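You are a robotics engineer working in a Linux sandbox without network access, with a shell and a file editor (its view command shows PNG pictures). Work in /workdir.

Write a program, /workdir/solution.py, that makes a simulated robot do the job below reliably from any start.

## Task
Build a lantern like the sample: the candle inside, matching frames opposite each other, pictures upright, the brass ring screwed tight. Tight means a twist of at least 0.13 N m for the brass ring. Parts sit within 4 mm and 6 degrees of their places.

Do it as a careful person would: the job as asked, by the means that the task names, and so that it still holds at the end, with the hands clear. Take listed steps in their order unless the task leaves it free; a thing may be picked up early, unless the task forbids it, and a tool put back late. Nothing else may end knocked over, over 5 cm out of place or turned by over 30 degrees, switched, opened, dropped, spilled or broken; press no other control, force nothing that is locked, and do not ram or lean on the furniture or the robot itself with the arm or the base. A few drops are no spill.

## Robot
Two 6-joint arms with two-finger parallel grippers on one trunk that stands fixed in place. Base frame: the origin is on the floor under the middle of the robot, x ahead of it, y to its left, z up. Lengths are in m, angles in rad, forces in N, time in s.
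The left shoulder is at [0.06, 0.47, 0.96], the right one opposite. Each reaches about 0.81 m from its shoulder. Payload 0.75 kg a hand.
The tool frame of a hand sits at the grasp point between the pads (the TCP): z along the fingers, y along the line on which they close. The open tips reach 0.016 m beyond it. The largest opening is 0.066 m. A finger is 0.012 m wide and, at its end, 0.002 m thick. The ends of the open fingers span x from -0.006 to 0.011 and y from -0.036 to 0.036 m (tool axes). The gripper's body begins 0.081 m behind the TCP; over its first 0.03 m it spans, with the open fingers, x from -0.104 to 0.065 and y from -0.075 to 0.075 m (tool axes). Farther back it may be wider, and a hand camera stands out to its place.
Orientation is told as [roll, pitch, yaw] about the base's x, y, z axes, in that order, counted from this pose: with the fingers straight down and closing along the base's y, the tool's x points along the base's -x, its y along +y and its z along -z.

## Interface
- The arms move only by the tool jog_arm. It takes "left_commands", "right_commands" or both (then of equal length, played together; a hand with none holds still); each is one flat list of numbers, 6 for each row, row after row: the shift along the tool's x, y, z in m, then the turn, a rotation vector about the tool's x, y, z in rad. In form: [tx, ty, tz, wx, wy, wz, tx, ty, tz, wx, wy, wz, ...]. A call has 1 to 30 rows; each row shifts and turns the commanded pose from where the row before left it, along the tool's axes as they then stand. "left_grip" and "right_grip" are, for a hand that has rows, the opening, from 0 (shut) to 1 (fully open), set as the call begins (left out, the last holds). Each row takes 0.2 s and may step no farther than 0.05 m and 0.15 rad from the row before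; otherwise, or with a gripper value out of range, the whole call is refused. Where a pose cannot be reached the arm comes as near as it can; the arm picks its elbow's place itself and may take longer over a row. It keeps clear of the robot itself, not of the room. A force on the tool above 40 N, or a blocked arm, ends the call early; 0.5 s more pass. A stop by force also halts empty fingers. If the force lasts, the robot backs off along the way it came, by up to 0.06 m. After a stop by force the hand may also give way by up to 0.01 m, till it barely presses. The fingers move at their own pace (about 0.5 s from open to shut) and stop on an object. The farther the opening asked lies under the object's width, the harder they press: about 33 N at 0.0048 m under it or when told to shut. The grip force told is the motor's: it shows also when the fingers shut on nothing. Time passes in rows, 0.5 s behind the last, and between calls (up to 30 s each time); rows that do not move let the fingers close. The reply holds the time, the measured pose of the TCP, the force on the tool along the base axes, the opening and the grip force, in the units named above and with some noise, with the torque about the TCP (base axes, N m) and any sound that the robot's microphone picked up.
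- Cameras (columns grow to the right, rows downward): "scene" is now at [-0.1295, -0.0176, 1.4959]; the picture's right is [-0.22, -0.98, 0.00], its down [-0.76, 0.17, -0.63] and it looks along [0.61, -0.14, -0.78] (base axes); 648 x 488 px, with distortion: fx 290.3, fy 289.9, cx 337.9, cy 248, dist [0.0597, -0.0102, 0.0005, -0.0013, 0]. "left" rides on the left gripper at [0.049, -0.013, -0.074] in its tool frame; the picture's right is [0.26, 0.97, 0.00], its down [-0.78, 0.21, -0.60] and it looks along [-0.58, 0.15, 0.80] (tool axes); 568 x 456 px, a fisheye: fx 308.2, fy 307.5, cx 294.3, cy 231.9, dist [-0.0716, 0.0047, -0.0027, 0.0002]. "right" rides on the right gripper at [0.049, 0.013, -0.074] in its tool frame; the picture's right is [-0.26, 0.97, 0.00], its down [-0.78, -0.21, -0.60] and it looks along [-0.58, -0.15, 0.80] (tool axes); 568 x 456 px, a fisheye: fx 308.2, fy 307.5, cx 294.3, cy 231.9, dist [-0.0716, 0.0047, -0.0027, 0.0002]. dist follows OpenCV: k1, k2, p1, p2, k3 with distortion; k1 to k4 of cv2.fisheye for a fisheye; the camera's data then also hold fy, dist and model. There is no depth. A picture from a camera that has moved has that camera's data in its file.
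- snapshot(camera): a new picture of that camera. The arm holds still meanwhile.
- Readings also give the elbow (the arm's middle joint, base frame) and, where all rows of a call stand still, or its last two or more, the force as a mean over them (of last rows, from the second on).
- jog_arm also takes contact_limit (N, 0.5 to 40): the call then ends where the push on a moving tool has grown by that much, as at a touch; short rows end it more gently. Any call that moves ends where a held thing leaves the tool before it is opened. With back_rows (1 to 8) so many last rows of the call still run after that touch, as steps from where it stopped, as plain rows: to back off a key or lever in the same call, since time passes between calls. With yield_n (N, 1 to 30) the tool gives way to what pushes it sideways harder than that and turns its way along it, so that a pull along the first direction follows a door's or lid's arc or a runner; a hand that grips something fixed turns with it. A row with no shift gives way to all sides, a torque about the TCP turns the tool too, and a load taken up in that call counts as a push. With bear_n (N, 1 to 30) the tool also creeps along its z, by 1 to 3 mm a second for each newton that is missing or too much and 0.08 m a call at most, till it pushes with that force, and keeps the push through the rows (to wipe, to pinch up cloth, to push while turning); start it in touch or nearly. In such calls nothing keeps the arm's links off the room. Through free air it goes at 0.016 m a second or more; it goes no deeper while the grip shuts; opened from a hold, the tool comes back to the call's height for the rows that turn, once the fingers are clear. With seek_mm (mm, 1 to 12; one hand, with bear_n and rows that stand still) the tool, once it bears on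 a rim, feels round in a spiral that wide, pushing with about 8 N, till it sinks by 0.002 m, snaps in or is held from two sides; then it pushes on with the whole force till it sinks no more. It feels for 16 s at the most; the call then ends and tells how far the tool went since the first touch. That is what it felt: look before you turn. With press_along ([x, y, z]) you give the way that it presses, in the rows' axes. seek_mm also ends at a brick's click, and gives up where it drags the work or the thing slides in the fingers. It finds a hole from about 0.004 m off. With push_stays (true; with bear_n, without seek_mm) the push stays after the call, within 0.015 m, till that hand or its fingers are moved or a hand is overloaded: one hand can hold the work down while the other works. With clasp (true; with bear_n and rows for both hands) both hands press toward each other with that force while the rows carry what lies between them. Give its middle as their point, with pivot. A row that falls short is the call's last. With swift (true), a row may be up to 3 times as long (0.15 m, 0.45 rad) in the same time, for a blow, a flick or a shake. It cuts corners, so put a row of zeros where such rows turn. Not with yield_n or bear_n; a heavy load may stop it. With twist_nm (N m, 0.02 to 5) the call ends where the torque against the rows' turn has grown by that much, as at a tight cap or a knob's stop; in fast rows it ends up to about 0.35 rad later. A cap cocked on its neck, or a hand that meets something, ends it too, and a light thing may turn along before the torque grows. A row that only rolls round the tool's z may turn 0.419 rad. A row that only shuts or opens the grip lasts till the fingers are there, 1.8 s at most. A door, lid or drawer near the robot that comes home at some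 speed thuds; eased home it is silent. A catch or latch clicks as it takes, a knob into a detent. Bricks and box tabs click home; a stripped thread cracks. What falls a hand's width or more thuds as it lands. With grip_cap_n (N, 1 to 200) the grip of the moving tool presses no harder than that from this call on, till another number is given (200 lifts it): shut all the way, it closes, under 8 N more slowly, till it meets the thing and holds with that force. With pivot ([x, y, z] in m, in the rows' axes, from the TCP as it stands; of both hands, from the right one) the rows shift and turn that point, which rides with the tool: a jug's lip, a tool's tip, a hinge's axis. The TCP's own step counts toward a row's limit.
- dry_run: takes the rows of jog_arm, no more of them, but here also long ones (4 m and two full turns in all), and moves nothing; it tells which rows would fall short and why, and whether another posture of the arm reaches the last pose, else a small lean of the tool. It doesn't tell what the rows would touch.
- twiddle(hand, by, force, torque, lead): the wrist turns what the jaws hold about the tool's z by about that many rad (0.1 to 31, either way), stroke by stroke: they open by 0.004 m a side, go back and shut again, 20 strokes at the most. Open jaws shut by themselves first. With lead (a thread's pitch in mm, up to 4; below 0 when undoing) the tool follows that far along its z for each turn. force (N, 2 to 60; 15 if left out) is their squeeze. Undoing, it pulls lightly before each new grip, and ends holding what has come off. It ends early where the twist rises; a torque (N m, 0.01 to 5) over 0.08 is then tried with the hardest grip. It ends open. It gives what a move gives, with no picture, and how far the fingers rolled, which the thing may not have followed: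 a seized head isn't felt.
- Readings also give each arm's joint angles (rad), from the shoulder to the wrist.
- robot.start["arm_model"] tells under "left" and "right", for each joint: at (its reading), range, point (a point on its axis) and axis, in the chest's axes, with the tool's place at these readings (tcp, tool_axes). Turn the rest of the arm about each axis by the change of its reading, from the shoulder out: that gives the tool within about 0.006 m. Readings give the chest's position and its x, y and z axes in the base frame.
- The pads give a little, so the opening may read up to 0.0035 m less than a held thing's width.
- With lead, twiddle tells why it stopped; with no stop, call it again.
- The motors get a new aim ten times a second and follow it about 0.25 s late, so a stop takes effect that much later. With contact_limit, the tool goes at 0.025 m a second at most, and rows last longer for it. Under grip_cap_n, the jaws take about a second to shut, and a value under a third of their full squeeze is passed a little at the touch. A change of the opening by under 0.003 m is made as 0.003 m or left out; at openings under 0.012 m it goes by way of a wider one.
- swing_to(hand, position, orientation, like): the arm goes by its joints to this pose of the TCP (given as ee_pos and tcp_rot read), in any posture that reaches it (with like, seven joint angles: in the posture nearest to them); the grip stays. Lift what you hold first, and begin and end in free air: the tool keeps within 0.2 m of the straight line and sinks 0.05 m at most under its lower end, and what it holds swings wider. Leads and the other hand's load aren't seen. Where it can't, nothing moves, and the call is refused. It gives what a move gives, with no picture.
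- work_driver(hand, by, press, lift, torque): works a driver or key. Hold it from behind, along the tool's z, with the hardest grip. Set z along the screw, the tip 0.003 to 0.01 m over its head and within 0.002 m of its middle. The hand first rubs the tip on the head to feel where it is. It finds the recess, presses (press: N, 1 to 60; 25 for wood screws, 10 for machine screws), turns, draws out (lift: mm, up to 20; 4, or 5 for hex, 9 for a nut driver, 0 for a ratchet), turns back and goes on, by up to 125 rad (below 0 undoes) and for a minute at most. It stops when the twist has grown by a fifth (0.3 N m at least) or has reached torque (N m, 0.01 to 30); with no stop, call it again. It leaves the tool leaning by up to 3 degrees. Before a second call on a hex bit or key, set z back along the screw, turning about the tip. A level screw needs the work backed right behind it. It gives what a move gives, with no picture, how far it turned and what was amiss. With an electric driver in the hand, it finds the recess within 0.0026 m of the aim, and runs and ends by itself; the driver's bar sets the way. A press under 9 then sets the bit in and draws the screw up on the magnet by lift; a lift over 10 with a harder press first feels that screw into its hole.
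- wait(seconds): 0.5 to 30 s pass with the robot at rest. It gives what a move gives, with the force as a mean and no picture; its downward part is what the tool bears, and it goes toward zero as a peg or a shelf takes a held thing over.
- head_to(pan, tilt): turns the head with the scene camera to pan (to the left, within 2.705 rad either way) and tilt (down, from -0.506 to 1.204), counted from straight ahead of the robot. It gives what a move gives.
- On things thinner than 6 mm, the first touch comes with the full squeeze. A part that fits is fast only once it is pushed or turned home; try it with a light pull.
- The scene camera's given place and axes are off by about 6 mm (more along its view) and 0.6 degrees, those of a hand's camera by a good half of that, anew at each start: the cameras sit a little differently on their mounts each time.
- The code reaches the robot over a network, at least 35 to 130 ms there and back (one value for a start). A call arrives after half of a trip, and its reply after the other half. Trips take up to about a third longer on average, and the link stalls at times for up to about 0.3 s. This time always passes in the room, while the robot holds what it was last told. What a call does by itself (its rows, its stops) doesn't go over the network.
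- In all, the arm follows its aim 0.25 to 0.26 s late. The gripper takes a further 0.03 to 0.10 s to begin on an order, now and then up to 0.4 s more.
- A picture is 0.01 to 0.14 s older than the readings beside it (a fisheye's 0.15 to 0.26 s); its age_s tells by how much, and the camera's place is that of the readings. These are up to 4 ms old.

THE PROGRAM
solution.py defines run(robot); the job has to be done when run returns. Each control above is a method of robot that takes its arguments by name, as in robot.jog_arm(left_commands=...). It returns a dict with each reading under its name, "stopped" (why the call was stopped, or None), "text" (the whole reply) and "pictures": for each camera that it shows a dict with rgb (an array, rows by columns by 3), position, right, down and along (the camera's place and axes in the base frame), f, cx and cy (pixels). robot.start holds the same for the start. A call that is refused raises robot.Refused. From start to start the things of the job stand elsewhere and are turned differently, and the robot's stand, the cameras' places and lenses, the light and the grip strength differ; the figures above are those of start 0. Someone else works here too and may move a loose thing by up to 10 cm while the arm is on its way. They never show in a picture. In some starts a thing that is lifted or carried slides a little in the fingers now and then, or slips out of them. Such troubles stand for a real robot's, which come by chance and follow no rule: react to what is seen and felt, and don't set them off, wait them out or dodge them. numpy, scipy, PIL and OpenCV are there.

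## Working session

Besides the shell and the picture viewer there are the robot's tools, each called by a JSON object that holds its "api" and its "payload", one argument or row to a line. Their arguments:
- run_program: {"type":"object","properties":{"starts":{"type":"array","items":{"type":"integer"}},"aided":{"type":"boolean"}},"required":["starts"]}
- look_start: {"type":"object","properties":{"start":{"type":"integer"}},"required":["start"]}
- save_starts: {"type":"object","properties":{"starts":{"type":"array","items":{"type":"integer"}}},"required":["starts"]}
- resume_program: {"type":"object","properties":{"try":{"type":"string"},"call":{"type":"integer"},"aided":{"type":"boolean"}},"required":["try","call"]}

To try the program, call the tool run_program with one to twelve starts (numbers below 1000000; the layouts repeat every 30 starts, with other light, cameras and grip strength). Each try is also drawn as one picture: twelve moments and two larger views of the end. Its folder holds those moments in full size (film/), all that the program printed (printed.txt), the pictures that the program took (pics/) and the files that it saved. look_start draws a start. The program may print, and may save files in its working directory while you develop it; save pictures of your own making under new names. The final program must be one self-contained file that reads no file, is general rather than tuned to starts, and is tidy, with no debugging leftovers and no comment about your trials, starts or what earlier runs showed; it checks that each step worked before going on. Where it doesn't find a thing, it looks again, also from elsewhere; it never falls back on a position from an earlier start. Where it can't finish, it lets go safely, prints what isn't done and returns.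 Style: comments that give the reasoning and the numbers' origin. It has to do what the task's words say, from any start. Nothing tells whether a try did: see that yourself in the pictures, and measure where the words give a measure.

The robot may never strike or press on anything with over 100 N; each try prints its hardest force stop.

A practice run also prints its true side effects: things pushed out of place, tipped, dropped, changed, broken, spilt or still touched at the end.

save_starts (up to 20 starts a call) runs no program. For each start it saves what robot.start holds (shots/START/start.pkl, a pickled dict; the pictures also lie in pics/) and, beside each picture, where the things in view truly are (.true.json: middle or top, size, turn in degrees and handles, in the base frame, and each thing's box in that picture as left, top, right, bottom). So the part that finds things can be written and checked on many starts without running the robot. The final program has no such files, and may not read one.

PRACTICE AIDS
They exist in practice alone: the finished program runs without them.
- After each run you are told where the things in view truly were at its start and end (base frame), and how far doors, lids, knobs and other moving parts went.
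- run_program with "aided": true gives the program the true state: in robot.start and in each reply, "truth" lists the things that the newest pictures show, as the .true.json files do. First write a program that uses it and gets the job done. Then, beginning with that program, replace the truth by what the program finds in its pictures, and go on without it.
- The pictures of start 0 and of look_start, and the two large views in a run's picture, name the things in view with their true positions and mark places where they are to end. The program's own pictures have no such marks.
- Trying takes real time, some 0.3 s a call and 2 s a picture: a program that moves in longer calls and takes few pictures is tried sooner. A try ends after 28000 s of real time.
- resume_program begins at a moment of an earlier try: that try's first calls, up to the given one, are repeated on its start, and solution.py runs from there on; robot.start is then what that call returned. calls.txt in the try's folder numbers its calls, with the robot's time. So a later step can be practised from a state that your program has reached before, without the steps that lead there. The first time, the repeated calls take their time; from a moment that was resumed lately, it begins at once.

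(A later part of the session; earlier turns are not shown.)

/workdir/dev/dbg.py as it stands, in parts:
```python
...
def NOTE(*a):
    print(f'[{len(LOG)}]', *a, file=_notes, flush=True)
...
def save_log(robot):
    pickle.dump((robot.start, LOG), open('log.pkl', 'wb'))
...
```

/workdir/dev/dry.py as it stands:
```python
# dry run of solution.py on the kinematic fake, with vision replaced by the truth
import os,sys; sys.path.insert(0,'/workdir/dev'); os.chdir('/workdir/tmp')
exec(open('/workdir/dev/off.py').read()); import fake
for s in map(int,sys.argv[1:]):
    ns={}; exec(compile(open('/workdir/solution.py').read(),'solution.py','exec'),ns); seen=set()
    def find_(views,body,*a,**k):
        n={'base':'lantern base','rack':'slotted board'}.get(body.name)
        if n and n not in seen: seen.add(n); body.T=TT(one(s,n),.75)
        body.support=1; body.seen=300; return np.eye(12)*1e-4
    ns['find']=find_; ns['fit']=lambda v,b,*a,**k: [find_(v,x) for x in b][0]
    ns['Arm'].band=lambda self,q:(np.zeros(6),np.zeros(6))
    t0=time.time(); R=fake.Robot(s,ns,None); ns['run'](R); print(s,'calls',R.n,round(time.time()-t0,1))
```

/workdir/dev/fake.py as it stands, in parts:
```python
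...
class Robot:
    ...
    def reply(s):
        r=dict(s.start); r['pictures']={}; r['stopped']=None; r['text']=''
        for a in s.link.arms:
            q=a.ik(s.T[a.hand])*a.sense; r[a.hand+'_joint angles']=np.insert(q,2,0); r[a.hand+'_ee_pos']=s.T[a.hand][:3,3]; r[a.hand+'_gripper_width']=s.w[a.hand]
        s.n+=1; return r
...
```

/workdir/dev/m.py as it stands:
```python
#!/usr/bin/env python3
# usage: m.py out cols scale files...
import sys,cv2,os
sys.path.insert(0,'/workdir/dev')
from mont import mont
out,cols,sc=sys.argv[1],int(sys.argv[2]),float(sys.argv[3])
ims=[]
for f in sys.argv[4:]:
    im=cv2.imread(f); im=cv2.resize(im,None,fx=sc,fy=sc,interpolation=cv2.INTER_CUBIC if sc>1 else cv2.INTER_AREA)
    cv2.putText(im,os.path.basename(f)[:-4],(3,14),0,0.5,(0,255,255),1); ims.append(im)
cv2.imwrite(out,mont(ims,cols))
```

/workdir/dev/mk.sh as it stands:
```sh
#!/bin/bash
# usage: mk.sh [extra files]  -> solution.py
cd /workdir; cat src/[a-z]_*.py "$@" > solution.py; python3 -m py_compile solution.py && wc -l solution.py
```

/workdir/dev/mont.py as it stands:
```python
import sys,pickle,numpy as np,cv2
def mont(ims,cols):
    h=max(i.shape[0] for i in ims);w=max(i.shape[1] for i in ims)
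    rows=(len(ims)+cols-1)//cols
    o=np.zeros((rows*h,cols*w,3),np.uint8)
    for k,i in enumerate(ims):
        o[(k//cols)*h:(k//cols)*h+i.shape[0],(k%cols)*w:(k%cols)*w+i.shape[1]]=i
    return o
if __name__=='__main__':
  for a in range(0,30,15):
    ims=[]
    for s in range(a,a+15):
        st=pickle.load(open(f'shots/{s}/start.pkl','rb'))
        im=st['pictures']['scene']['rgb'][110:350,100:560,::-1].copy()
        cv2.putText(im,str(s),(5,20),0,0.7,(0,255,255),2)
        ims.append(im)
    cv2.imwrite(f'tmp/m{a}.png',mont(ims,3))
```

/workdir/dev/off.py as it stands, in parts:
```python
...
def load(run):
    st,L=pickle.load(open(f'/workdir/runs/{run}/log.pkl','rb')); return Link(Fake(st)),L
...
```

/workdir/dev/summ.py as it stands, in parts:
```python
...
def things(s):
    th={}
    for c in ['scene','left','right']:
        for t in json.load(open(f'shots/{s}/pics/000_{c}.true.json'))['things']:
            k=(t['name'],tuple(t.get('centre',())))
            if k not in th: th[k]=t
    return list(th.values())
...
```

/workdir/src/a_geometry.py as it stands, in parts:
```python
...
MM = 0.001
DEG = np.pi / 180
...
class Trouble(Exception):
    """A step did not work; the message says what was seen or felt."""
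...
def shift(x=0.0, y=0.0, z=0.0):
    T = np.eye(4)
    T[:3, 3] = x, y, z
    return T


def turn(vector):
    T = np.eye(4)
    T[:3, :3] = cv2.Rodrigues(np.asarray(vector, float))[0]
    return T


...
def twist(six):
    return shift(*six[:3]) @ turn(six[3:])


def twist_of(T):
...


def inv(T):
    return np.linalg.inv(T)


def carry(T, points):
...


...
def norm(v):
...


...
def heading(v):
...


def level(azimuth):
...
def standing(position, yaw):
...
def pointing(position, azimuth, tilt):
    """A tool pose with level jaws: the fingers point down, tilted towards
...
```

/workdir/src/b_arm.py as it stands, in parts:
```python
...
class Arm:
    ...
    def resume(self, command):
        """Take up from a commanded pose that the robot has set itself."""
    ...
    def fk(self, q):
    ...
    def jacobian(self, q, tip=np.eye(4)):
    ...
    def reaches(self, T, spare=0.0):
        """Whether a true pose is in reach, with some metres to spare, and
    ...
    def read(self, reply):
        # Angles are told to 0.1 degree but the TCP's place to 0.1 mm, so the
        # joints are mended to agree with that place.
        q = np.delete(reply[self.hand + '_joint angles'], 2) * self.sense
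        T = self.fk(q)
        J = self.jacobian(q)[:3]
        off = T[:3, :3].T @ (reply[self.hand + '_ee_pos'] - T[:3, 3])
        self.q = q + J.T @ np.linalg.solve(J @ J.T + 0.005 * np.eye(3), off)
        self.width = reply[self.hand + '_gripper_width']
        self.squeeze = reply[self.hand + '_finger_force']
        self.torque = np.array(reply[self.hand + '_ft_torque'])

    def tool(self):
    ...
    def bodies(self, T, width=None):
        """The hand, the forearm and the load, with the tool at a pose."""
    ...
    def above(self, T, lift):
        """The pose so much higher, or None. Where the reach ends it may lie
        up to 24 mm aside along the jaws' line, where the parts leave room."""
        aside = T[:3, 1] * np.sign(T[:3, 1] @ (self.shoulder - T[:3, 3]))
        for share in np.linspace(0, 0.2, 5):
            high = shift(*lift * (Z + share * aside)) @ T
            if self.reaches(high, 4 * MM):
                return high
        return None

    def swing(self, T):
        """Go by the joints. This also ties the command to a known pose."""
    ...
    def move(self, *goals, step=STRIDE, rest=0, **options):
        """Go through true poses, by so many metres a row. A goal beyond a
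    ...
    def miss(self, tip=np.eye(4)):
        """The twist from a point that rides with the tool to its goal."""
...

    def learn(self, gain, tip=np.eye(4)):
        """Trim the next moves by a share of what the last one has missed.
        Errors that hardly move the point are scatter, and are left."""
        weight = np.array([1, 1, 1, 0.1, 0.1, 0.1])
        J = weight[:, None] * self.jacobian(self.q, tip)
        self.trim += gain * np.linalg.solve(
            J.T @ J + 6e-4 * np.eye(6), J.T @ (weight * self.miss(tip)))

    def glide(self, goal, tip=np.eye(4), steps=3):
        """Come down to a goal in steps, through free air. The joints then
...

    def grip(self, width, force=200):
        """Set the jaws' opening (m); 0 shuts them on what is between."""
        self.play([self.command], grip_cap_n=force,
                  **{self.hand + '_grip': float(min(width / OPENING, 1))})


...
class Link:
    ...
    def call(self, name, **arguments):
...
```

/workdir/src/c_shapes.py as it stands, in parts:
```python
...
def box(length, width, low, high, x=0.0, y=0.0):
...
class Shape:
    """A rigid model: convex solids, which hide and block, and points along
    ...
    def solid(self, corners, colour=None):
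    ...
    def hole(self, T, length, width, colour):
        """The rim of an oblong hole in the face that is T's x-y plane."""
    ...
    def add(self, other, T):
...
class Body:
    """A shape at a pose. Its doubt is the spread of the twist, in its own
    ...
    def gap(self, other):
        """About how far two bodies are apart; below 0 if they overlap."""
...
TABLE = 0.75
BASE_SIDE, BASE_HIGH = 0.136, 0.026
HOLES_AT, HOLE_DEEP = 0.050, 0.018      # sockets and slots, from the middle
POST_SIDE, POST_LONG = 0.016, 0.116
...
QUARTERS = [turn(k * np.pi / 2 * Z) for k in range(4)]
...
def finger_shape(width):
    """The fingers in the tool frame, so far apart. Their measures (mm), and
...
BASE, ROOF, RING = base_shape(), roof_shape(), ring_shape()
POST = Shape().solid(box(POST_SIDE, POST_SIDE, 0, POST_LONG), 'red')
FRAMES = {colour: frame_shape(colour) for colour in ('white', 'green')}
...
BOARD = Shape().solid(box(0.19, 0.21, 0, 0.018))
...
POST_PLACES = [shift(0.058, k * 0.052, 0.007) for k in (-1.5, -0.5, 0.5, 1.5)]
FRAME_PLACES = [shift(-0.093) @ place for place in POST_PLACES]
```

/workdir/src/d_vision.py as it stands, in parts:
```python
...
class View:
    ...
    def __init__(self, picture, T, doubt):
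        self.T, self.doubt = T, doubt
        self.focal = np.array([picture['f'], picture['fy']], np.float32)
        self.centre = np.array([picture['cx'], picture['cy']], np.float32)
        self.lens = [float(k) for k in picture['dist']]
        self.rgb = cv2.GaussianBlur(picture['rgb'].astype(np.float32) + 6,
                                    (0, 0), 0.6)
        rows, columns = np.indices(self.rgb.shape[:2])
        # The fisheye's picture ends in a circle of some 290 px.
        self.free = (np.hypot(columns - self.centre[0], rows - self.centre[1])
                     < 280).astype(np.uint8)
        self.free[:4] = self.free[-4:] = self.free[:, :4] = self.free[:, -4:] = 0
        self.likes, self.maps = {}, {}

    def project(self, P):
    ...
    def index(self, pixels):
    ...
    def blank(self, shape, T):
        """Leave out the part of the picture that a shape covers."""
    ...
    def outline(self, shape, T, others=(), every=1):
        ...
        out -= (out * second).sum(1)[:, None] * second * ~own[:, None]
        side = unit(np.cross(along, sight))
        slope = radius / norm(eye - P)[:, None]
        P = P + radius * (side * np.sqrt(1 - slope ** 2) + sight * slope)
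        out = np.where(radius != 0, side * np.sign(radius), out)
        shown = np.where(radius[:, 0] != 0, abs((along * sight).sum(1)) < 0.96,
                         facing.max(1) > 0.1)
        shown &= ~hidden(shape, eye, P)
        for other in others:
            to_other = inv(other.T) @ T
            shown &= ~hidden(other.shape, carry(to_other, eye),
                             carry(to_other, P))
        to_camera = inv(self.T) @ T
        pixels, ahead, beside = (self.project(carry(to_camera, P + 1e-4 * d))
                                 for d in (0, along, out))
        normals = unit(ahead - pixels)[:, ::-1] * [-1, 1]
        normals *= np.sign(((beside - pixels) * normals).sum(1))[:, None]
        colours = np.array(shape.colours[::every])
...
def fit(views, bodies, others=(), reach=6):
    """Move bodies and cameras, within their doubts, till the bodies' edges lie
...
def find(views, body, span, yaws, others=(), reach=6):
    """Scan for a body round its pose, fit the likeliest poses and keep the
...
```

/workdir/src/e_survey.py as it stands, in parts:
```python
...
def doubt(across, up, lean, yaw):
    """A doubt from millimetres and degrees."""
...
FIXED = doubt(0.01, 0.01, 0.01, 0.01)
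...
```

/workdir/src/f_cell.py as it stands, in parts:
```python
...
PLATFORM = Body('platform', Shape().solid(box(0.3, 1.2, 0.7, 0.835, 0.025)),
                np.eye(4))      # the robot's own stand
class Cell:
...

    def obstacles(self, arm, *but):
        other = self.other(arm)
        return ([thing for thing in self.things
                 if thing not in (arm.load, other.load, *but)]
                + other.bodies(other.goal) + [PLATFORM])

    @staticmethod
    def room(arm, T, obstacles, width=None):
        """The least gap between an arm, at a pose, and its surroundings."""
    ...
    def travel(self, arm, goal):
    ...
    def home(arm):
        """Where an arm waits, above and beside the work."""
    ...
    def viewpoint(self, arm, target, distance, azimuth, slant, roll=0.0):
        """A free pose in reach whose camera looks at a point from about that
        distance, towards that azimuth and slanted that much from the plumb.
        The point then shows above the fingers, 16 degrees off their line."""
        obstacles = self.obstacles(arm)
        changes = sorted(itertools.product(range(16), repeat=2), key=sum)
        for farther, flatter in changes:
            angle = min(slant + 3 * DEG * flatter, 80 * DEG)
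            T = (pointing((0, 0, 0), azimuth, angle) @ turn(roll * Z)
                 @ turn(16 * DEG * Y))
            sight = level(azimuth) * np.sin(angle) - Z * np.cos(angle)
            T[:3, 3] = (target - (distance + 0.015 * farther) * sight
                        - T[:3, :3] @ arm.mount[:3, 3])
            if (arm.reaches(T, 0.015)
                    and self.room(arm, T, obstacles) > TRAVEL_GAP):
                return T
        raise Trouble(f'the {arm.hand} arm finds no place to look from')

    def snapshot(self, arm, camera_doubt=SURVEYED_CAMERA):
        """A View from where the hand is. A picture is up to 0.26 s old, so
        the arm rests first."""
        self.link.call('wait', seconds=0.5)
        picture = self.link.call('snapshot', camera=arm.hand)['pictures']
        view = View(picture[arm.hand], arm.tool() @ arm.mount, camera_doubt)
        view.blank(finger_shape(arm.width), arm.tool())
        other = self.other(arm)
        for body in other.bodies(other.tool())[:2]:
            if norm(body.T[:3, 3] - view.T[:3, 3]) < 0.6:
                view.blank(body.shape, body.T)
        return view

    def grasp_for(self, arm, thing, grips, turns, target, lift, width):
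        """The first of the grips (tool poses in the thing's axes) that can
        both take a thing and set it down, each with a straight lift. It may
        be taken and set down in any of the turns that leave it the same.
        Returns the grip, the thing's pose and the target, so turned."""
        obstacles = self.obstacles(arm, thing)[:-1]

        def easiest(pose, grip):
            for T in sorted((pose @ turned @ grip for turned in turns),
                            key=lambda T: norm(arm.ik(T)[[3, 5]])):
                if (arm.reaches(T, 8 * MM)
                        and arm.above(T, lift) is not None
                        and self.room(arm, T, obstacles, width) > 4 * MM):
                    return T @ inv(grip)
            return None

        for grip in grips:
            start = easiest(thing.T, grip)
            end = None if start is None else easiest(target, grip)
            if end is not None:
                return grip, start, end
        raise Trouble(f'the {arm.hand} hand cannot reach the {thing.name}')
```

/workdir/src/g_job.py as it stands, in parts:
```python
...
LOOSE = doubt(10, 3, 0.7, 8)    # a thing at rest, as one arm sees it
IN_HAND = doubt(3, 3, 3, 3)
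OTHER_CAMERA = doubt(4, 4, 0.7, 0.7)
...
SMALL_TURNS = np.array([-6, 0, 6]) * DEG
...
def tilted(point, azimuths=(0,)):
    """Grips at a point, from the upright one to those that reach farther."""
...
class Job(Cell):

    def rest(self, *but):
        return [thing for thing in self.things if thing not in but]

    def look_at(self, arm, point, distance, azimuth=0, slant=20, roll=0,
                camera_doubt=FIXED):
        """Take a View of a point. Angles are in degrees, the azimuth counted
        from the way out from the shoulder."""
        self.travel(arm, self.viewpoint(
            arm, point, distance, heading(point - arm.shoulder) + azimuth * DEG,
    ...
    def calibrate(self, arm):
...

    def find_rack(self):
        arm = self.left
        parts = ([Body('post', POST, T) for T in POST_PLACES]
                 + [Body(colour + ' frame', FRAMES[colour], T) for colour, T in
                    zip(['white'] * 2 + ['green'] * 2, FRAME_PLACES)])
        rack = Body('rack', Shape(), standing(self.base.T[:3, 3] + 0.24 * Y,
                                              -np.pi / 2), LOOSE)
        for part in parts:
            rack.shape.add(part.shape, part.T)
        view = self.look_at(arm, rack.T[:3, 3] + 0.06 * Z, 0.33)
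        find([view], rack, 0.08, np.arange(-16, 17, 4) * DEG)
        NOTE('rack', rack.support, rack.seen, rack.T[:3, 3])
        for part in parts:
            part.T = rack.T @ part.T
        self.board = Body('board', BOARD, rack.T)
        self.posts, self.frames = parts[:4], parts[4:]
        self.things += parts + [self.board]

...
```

View /workdir/runs/010_start5/film.png

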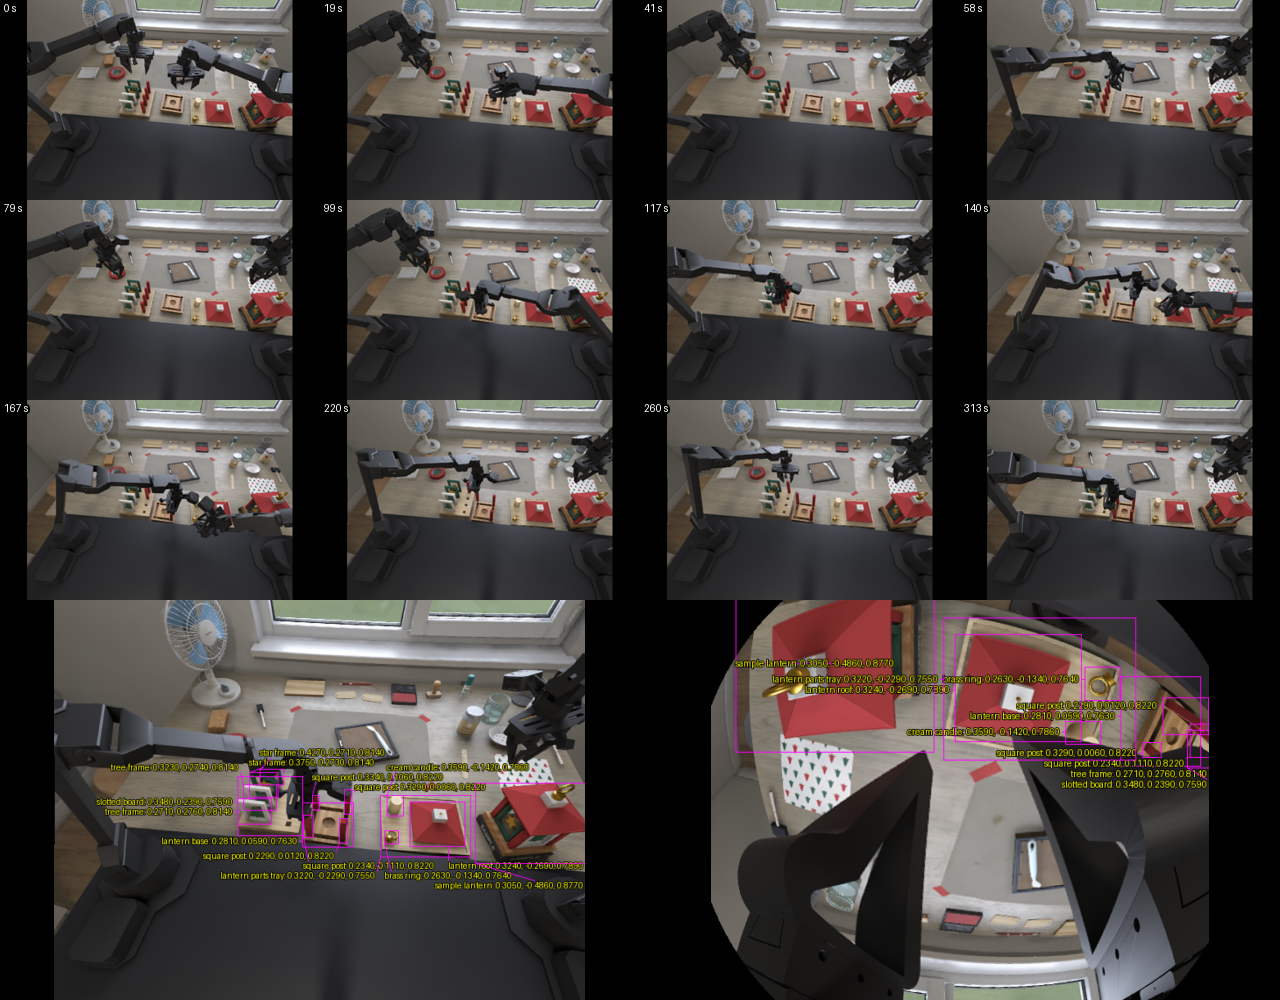

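```bash
cd /workdir; for s in 10 11; do grep -v calib runs/010_start$s/notes.txt | tail -n +4 | cut -c1-200; echo; done; python3 dev/m.py tmp/a.png 4 0.8 $(ls runs/010_start5/pics/*.png | sed -n '20,25p') $(ls runs/010_start10/pics/*.png | tail -2)
```

```text
[53] measure base 0.99 290 [-0.66  0.07  0.42  1.21  4.93  1.42]
[56] take miss [-1.38 -2.58 -1.06  6.46 -6.35 -0.27]
[57] width 0.0238 30.5
[62] measure base 0.97 294 [-1.74  2.63 -0.11  7.82  0.59 -2.83]
[63] === post 0 tilt 15.000000000000018
[67] measure post 0.82 78 [ -3.44  -0.11   4.73  -0.99   0.78 107.36]
[70] take miss [-0.1  -1.05  0.04 -1.05 -1.94  1.27]
[71] width 0.015 30.5
[79] A own  [  2.65   0.08  36.71   6.82 -51.86  12.58] 1.0 183 0.89 54
[79] A both [  3.94   0.75  33.17  -7.55 -29.69  28.02] 0.94 661 0.98 120 hold [  3.48   1.16  -1.96   8.56 -38.34  35.6 ]
[82] hover [-0.01 -0.45 -0.59 -0.84  2.15 -6.29]
[86] B own  [-1.16 -0.39 19.    8.03 -9.64 36.23] 0.98 195 0.97 54
[86] B both [-0.92 -0.24 16.6   0.46 13.28  7.22] 0.93 655 0.97 108 hold [-0.54  0.43 -0.82  0.49 13.84 11.38]
[86] hover [-0.92 -0.24 -1.4   0.46 13.28  7.22]
[87] try 0 [ 2.35  1.12  0.91  0.29 -3.15  1.61]
[88] try 1 [-1.75  0.21  0.02  1.45  4.31  1.57]
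[89] try 2 [  2.46   1.02  -0.87   1.32 -10.76   5.58]
[90] try 3 [-1.54 -1.4  -2.07  0.67  6.96 -4.54]
[91] down 0.012 [ 0.37 -1.09 -7.67  1.75  0.08 -0.11]
[92] down 0.02 [  1.1   -0.81 -11.27   3.45  -6.77   2.68]
[93] down 0.026 [  3.63  -0.09 -11.36   8.34 -15.63   0.7 ]

[53] measure base 0.97 314 [ 0.68  0.1   0.25  0.43 -2.31 -1.26]
[56] take miss [-0.78 -0.85 -2.34 -1.13  2.42 -1.72]
[57] width 0.0235 33.0
[62] measure base 0.99 327 [ -4.83   0.11  -0.69   3.09  -3.14 -34.42]
[63] === post 0 tilt 10.000000000000012
[67] measure post 0.9 76 [-3.13 -0.09  3.44  1.15  5.17 66.5 ]
[70] take miss [-1.5   0.12 -0.7  -1.95 -6.24  4.68]
[71] width 0.0148 32.8
[79] A own  [ -2.04  -4.19  31.56  -4.95 -16.41  34.7 ] 1.0 213 0.94 55
[79] A both [ -1.62  -4.09  30.39 -15.31  -6.43  23.78] 0.94 681 0.94 119 hold [  1.67  -0.23  -0.26   3.77 -22.68  26.86]
[82] hover [ 1.05  1.18  4.19  4.09 -4.75 -1.56]
[86] B own  [  0.87   1.36  22.57  12.09 -12.98  10.27] 1.0 214 0.97 55
[86] B both [ 1.04  1.36 22.02  6.11 -5.42 -1.03] 0.94 680 0.95 126 hold [ 0.34  0.25 -0.28  1.44 -0.58  1.77]
[86] hover [ 1.04  1.36  4.02  6.11 -5.42 -1.03]
[87] try 0 [-0.56 -0.54 -2.98 -3.66  0.75 -1.21]
[88] down 0.012 [  0.24  -0.24 -11.32  -2.89  -3.06  -0.87]
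[89] down 0.02 [  3.9    1.12 -11.25   3.07 -17.44  -0.7 ]
[90] down 0.026 [  5.9    1.14 -11.49   3.04 -25.1    2.67]
[95] measure post 0.76 75 [ -8.66  -1.89   4.37   5.22  -0.98 168.22]
[95] final [ -2.43  -0.84  10.65   6.41 -27.47 172.73]
[95] === post 1 tilt 0.0
[99] measure post 0.9 76 [-2.56 -0.55  2.68 -0.96  5.78 49.43]
[102] take miss [ 0.07 -0.5   1.05 -0.44 -1.75 -0.34]
[103] width 0.0148 32.8
[106] TROUBLE the right arm finds no place to look from
```

View /workdir/tmp/a.png

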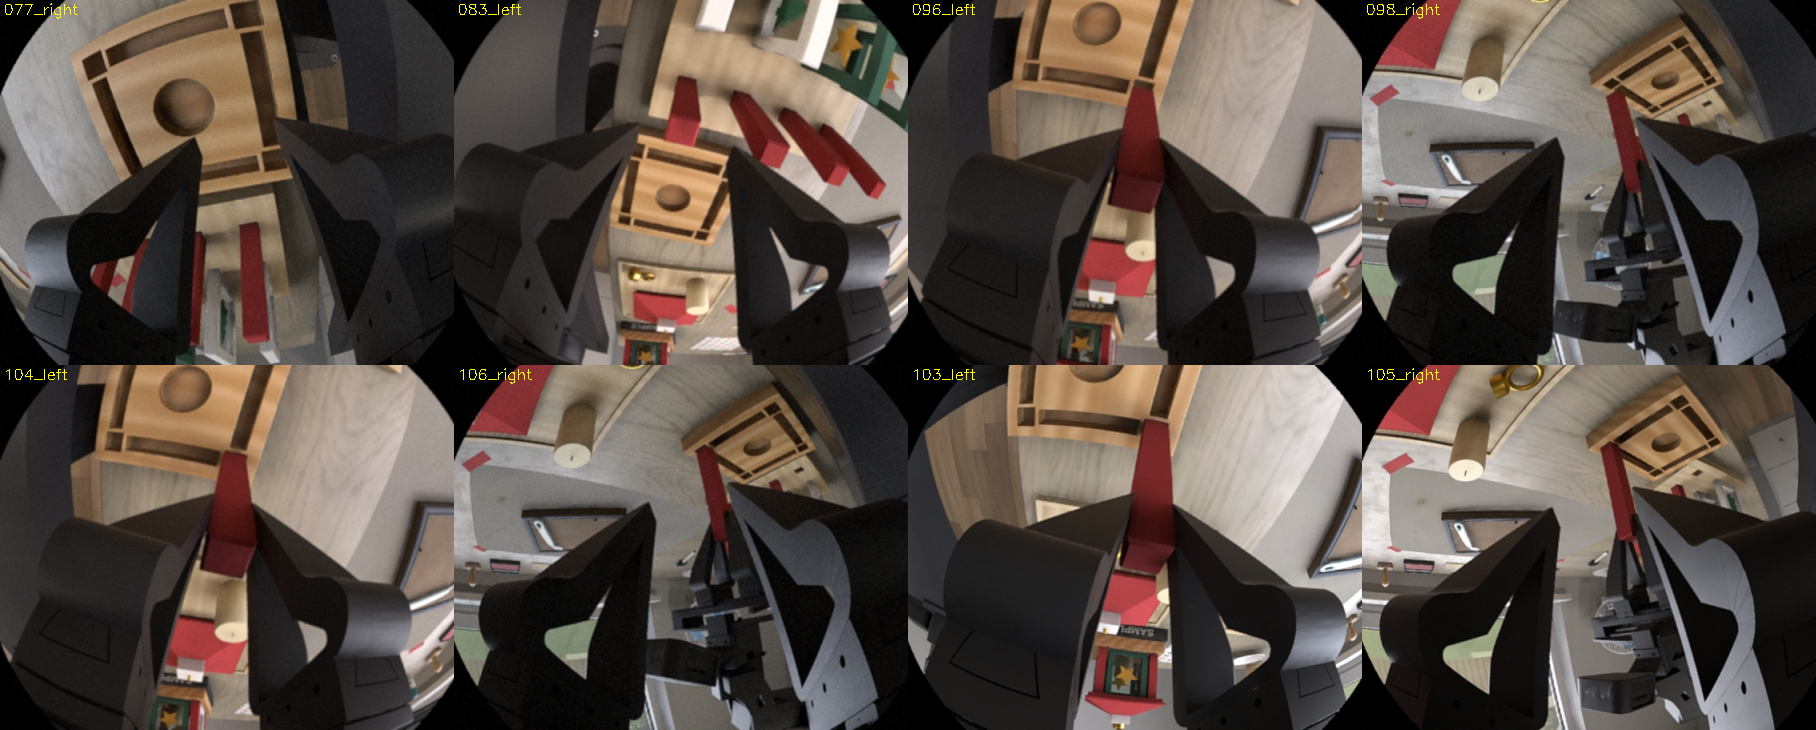

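```bash
cd /workdir; cat > tmp/t.py <<'E'
exec(open('/workdir/dev/off.py').read())
for s,calls in ((5,(72,105,134,169)),(9,(72,73)),(10,(72,)),(11,(72,104))):
    link,L=load(f'010_start{s}')
    for c in calls:
        n,k,r,st=L[c-1]; a=st['left']; p=L[c-2]
        print(s,c,len(k['left_commands'])//6,'tool-goal',(a['tool'][:3,3]-a['goal'][:3,3])*1e3,twist_of(inv(a['goal'])@a['tool'])[3:]*1e3,'F',np.array(r['left_ft_force']),np.array(p[2]['left_ft_force']))
E
python3 tmp/t.py
```

```text
5 72 7 tool-goal [ 0.15 -0.99 -0.56] [3.39 0.55 0.11] F [-1.2  0.8 -4.2] [0.6 0.  4.9]
5 105 7 tool-goal [ 0.55 -0.41 -1.64] [1.98 4.7  0.07] F [-1.1  0.9 -4. ] [ 1.6 -2.2  9.7]
5 134 7 tool-goal [-0.04  1.05 -1.1 ] [-4.28 -0.16 -4.96] F [-0.8  1.1 -4.7] [ 1.7 -1.9 11.8]
5 169 7 tool-goal [-0.62 -0.46 -0.53] [ 2.25 -0.38  3.81] F [-1.   0.9 -4.2] [-2.9  2.   1.7]
9 72 7 tool-goal [-1.17  1.71 -5.17] [ 0.76 12.12 12.06] F [ 1.5  0.3 -9.5] [ 1.8 -2.4  9.4]
9 73 15 tool-goal [-3.32  0.99 -5.1 ] [ 9.22 11.49  5.94] F [-2.4  1.5 -1.2] [ 1.5  0.3 -9.5]
10 72 7 tool-goal [-1.19  1.32 -9.08] [ 6.12 14.21 17.3 ] F [  1.   -0.3 -10.2] [ 1.6 -1.8  6.2]
11 72 7 tool-goal [ 1.57  0.24 -0.51] [ 1.34  3.33 -1.98] F [ 0.9  1.  -4.4] [-0.2 -0.8  3. ]
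11 104 7 tool-goal [ 0.04 -0.6  -0.84] [-3.49 -3.04 -0.56] F [ 0.  0. -5.] [ 2.8 -1.2  9.1]
```

```bash
cd /workdir
python3 - <<'E'
p='src/c_shapes.py'; s=open(p).read()
s=s.replace("HOLES_AT, HOLE_DEEP = 0.050, 0.018 ","HOLES_AT, HOLE_DEEP = 0.050, 0.012 ")
open(p,'w').write(s)
p='src/d_vision.py'; s=open(p).read()
s=s.replace("        self.likes, self.maps = {}, {}\n","        self.near = []          # bodies that hide things from this camera\n        self.likes, self.maps = {}, {}\n")
s=s.replace("        for other in others:\n            to_other","        for other in (*others, *self.near):\n            to_other")
open(p,'w').write(s)
p='src/f_cell.py'; s=open(p).read()
s=s.replace("""        view.blank(finger_shape(arm.width), arm.tool())
""","""        fingers = Body('fingers', finger_shape(arm.width + 2 * MM), arm.tool())
        if arm.load:
            view.near = [fingers]
        else:
            view.blank(fingers.shape, fingers.T)
""")
s=s.replace("and arm.above(T, lift) is not None","and arm.reaches(arm.above(T, lift), 4 * MM)")
s=s.replace("""        changes = sorted(itertools.product(range(16), repeat=2), key=sum)
        for farther, flatter in changes:
            angle = min(slant + 3 * DEG * flatter, 80 * DEG)
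            T = (pointing((0, 0, 0), azimuth, angle) @ turn(roll * Z)
                 @ turn(16 * DEG * Y))
            sight = level(azimuth) * np.sin(angle) - Z * np.cos(angle)
""","""        changes = itertools.product(range(14), range(-8, 15), range(-4, 5))
        for farther, flatter, round_ in sorted(
                changes, key=lambda c: c[0] + abs(c[1]) + 2 * abs(c[2])):
            angle = np.clip(slant + 3 * DEG * flatter, 0, 80 * DEG)
            way = azimuth + 10 * DEG * round_
            T = (pointing((0, 0, 0), way, angle) @ turn(roll * Z)
                 @ turn(16 * DEG * Y))
            sight = level(way) * np.sin(angle) - Z * np.cos(angle)
""")
open(p,'w').write(s)
p='src/b_arm.py'; s=open(p).read()
s=s.replace('''The pose so much higher, or None. Where the reach ends it may lie
        up to 24 mm aside along the jaws' line, where the parts leave room."""''','''The pose so much higher. Where the reach ends it lies aside by up
        to a fifth of that, along the jaws' line: there the parts leave room."""''')
s=s.replace("""            if self.reaches(high, 4 * MM):
                return high
        return None
""","""            if self.reaches(high, 4 * MM):
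                break
        return high
""")
s=s.replace("        self.torque = np.array(reply[self.hand + '_ft_torque'])\n","        self.force = np.array(reply[self.hand + '_ft_force'])\n        self.torque = np.array(reply[self.hand + '_ft_torque'])\n")
s=s.replace('''    def learn(self, gain, tip=np.eye(4)):
        """Trim the next moves by a share of what the last one has missed.
        Errors that hardly move the point are scatter, and are left."""
        weight = np.array([1, 1, 1, 0.1, 0.1, 0.1])
        J = weight[:, None] * self.jacobian(self.q, tip)
        self.trim += gain * np.linalg.solve(
            J.T @ J + 6e-4 * np.eye(6), J.T @ (weight * self.miss(tip)))
''','''    def learn(self, gain, tip=np.eye(4)):
        """Trim the next moves by a share of what the last one has missed.
        Errors that hardly move the point are scatter, and are left."""
        weight = np.array([1, 1, 1, 0.1, 0.1, 0.1])
        J = weight[:, None] * self.jacobian(self.q, tip)
        self.trim += np.linalg.solve(J.T @ J + 6e-4 * np.eye(6),
                                     J.T @ (weight * gain * self.miss(tip)))
''')
s=s.replace("    def grip(self",'''    def seek(self, force, width):
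        """Let the robot feel for a hole under the load, in a spiral."""
        self.link.call('jog_arm', bear_n=force, seek_mm=width / MM,
                       press_along=(-self.tool()[2, :3]).tolist(),
                       **{self.hand + '_commands': [0.0] * 18})
        self.resume(self.fk(self.q))

    def grip(self''')
open(p,'w').write(s)
p='src/g_job.py'; s=open(p).read()
a=s.index("    def find_rack(self):")
s=s[:a]+'''    def rack(self):
        """The parts that still stand in the board, as one body."""
        rack = Body('rack', Shape(), self.board.T, LOOSE)
        for part, place in self.stock.items():
            rack.shape.add(part.shape, place)
        return rack

    def set_rack(self, T):
        self.board.T = T
        for part, place in self.stock.items():
            part.T = T @ place

    def find_rack(self):
        arm = self.left
        self.board = Body('board', BOARD, standing(
            self.base.T[:3, 3] + 0.24 * Y, -np.pi / 2))
        self.stock = {Body('post', POST, None): T for T in POST_PLACES}
        for colour, T in zip(['white'] * 2 + ['green'] * 2, FRAME_PLACES):
            self.stock[Body(colour + ' frame', FRAMES[colour], None)] = T
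        rack = self.rack()
        view = self.look_at(arm, rack.T[:3, 3] + 0.06 * Z, 0.33)
        find([view], rack, 0.08, np.arange(-16, 17, 4) * DEG)
        NOTE('rack', rack.support, rack.seen, rack.T[:3, 3])
        self.set_rack(rack.T)
        self.things += [*self.stock, self.board]

    def measure(self, arm, thing, thing_doubt=LOOSE, span=0.012):
        view = self.snapshot(arm, FIXED)
        was = thing.T
        if thing in self.stock:
            # A post alone shows its turn only to 4 degrees, enough to wedge
            # it in its hole. The row of parts shows it to a tenth of that.
            rack = self.rack()
            turned = inv(self.board.T @ self.stock[thing]) @ thing.T
            find([view], rack, span, SMALL_TURNS[1:2], self.rest(*self.stock))
            self.set_rack(rack.T)
            thing.T, thing.doubt = thing.T @ turned, doubt(1, 0.3, 0.3, 0.1)
            NOTE('rack', round(rack.support, 2), rack.seen)
            fit([view], [thing], self.rest(thing), 4)
        else:
            thing.doubt = thing_doubt
            find([view], thing, span, SMALL_TURNS, self.rest(thing))
        NOTE('measure', thing.name, round(thing.support, 2), thing.seen,
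             twist_of(inv(was) @ thing.T) * 1e3)

    def take(self, arm, thing, grip, opening, lift):
        """Come down on a thing with open jaws, and shut them on it."""
        arm.grip(opening)
        self.travel(arm, arm.above(thing.T @ grip, lift))
        self.measure(arm, thing)
        arm.glide(thing.T @ grip)
        NOTE('take miss', arm.miss() * 1e3)
        arm.grip(0)
        # The jaws bring the thing to their middle and square it to them.
        off = twist_of(inv(thing.T @ grip) @ arm.tool()) * [1, 0, 1, 0, 1, 0]
        arm.load, arm.hold = thing, inv(grip @ twist(off))
        NOTE('width', arm.width, arm.squeeze)

    def release(self, arm, opening, lift):
        thing = arm.load
        thing.T = arm.tool() @ arm.hold
        arm.grip(opening)
        arm.load = None
        arm.goal = arm.tool()
        arm.move(arm.above(arm.goal, lift), step=0.012)

    def bring_base(self):
        arm, base = self.right, self.base
        front = carry(self.board.T, BOARD.dots)[:, 0].min()
        spot = Body('spot', BASE, standing(
            (front + 0.04, self.board.T[1, 3] - 0.25, TABLE), 0))
        while spot.gap(self.board) > 0.012:
            spot.T = shift(y=2 * MM) @ spot.T
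        grips = sorted(tilted((0, 0.031, 0.034), (0, np.pi)),
                       key=lambda T: T[2, 2])
        grip, base.T, end = self.grasp_for(arm, base, grips, QUARTERS, spot.T,
                                           0.06, 0.032)
        self.take(arm, base, grip, 0.032, 0.06)
        end = min((end @ quarter for quarter in QUARTERS if arm.reaches(end @ quarter @ grip, 8 * MM)), key=lambda T: norm(twist_of(inv(base.T) @ T)[3:]))
        arm.move(shift(z=3 * MM) @ arm.goal, shift(z=3 * MM) @ end @ grip,
                 end @ grip, step=0.01)
        self.release(arm, 0.032, 0.06)
        self.measure(arm, base)
        base.T = min((base.T @ quarter for quarter in QUARTERS),
                     key=lambda T: abs(heading(T[:, 0])))

    def sight_load(self, arm):
        """Find the load in the jaws, and the base below it, in one picture."""
        part, base = arm.load, self.base
        view = self.snapshot(arm, FIXED)
        part.T, part.doubt = arm.tool() @ arm.hold, IN_HAND
        was = part.T, base.T
        base.doubt = LOOSE
        for thing in (part, base):
            fit([view], [thing], self.rest(thing), 10)
        arm.hold = inv(arm.tool()) @ part.T
        NOTE('sight', round(part.support, 2), part.seen, twist_of(inv(was[0]) @ part.T) * 1e3, round(base.support, 2), base.seen, twist_of(inv(was[1]) @ base.T) * 1e3)

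    def insert(self, arm, place, deep, lift):
        """Set the load into its hole, whose floor is at `place` on the base."""
        def pose(height):
            return (self.base.T @ place @ shift(z=deep + height)
                    @ inv(arm.hold))

        def foot():
            return twist_of(inv(self.base.T @ place @ shift(z=deep))
                            @ arm.tool() @ arm.hold)

        self.travel(arm, arm.above(pose(-deep), lift))
        self.sight_load(arm)
        arm.glide(pose(0.016), arm.hold, 2)
        self.sight_load(arm)
        arm.glide(pose(2 * MM), arm.hold)
        NOTE('hover', foot() * 1e3)
        for k in range(7):
            aside = 0.15 * MM * k * level(2.4 * k)
            arm.move(shift(*aside) @ pose(-4 * MM), step=0.004, rest=1)
            NOTE('try', k, foot() * 1e3)
            if foot()[2] < -2.3 * MM:
                break
            arm.learn(0.6 * np.array([1, 1, 0, 1, 1, 1]), arm.hold)
        else:
            arm.seek(6, 4 * MM)
            NOTE('seek', foot() * 1e3)
        if foot()[2] > 2 * MM - deep:
            arm.move(pose(-deep - 2 * MM), step=0.004, rest=1)
        NOTE('down', foot() * 1e3)

    def mount(self, part, place, deep, lift, point, turns, opening, arms):
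        for grip in tilted(point):
            for arm in arms:
                try:
                    _, part.T, end = self.grasp_for(
                        arm, part, [grip], turns, self.base.T @ place, lift, opening)
                    break
                except Trouble:
                    pass
            else:
                continue
            break
        else:
            raise Trouble('no grasp')
        NOTE('=====', part.name, arm.hand, 'tilt', round(np.arccos(-grip[2, 2]) / DEG))
        place = inv(self.base.T) @ end
        other = self.other(arm)
        if norm(other.goal[:3, 3] - self.home(other)[:3, 3]) > 0.02:
            self.travel(other, self.home(other))
        self.take(arm, part, grip, opening, 0.05)
        self.stock.pop(part, None)
        start = arm.goal
        arm.move(shift(z=0.018) @ start, step=0.005)
        NOTE('lifted', (arm.tool() - arm.goal)[:3, 3] * 1e3, arm.force)
        arm.move(arm.above(start, lift))
        self.insert(arm, place, deep, lift)
        self.release(arm, opening, 0.05)
        self.measure(arm, part, doubt(2, 2, 1, 0.5))
        NOTE('final', twist_of(inv(self.base.T @ place) @ part.T) * 1e3)
'''
s=s.replace("IN_HAND = doubt(3, 3, 3, 3)","# The pads leave a held thing free only in their own plane, its x-z plane.\nIN_HAND = np.r_[3 * MM, 1 * MM, 2 * MM, 0.4 * DEG, 2 * DEG, 0.4 * DEG]")
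open(p,'w').write(s)
E
cat > dev/e9.py <<'E'
def run(robot):
    job=Job(robot); l,r=job.left,job.right
    try:
        for a in (l,r): a.swing(job.home(a))
        job.base=Body('base',BASE,standing((.42,-.04,TABLE),0))
        unknown=Body('unknown',Shape().solid(box(1,2,.7,.875,.7)),np.eye(4)); job.things=[unknown]
        for a in (r,l):
            job.calibrate(a)
            if a is l: job.find_rack()
            job.travel(a,job.home(a))
        job.things.remove(unknown); job.things.append(job.base); base=job.base
        job.bring_base()
        parts=list(job.stock); z=BASE_HIGH-HOLE_DEEP
        for part,q in zip(parts[:4],(3,2,0,1)):
            job.mount(part,QUARTERS[q]@shift(.05,.05,z),HOLE_DEEP,.05,(0,0,.104),QUARTERS,.04,(l,r))
        for part,q in zip(parts[4:],(2,0,3,1)):
            job.mount(part,QUARTERS[q]@shift(0,.05,z),HOLE_DEEP,.128,(0,0,.104),QUARTERS[::2],.034,(l,r))
    except Trouble as e: print('TROUBLE',e); NOTE('TROUBLE',e)
    finally: save_log(robot)
E
sed -i "s/n={'base':'lantern base','rack':'slotted board'}/n={'base':'lantern base','rack':'slotted board','roof':'lantern roof'}/" dev/dry.py
dev/mk.sh dev/dbg.py dev/e9.py; python3 dev/dry.py 0 1 2 3 4 5 6 7 8 9 10 11 12 20
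```

```text
1318 solution.py
0 calls 222 2.4
1 calls 222 2.3
2 calls 222 2.3
3 calls 221 2.4
TROUBLE no grasp
4 calls 134 1.8
5 calls 222 2.4
TROUBLE no grasp
6 calls 45 1.1
7 calls 223 2.4
TROUBLE no grasp
8 calls 45 1.1
9 calls 222 2.3
TROUBLE no grasp
10 calls 45 1.0
11 calls 222 2.3
12 calls 223 2.4
TROUBLE no grasp
20 calls 68 1.3
```

```bash
cd /workdir; python3 - <<'E'
p='src/f_cell.py'; s=open(p).read()
s=s.replace("""    def obstacles(self, arm, *but):
        other = self.other(arm)
        return ([thing for thing in self.things
                 if thing not in (arm.load, other.load, *but)]
                + other.bodies(other.goal) + [PLATFORM])
""","""    def rest(self, *but):
        return [thing for thing in self.things if thing not in but]

    def obstacles(self, arm):
        other = self.other(arm)
        return (self.rest(arm.load, other.load) + other.bodies(other.goal)
                + [PLATFORM])
""")
s=s.replace("obstacles = self.obstacles(arm, thing)[:-1]","obstacles = self.rest(thing) + [PLATFORM]")
open(p,'w').write(s)
p='src/g_job.py'; s=open(p).read()
s=s.replace("""    def rest(self, *but):
        return [thing for thing in self.things if thing not in but]

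""","")
open(p,'w').write(s)
E
dev/mk.sh dev/dbg.py dev/e9.py; python3 dev/dry.py 4 6 8 10 20 21 22;  python3 dev/dry.py 12; grep === tmp/notes.txt
```

```text
1317 solution.py
4 calls 224 2.5
6 calls 222 2.4
8 calls 222 2.4
10 calls 222 2.3
20 calls 223 2.5
21 calls 224 2.3
22 calls 222 2.4
12 calls 223 2.4
[63] ===== post right tilt 25
[89] ===== post left tilt 15
[116] ===== post left tilt 10
[142] ===== post left tilt 15
[168] ===== white frame left tilt 45
[194] ===== white frame left tilt 0
[220] ===== green frame left tilt 25
[246] ===== green frame left tilt 10
```

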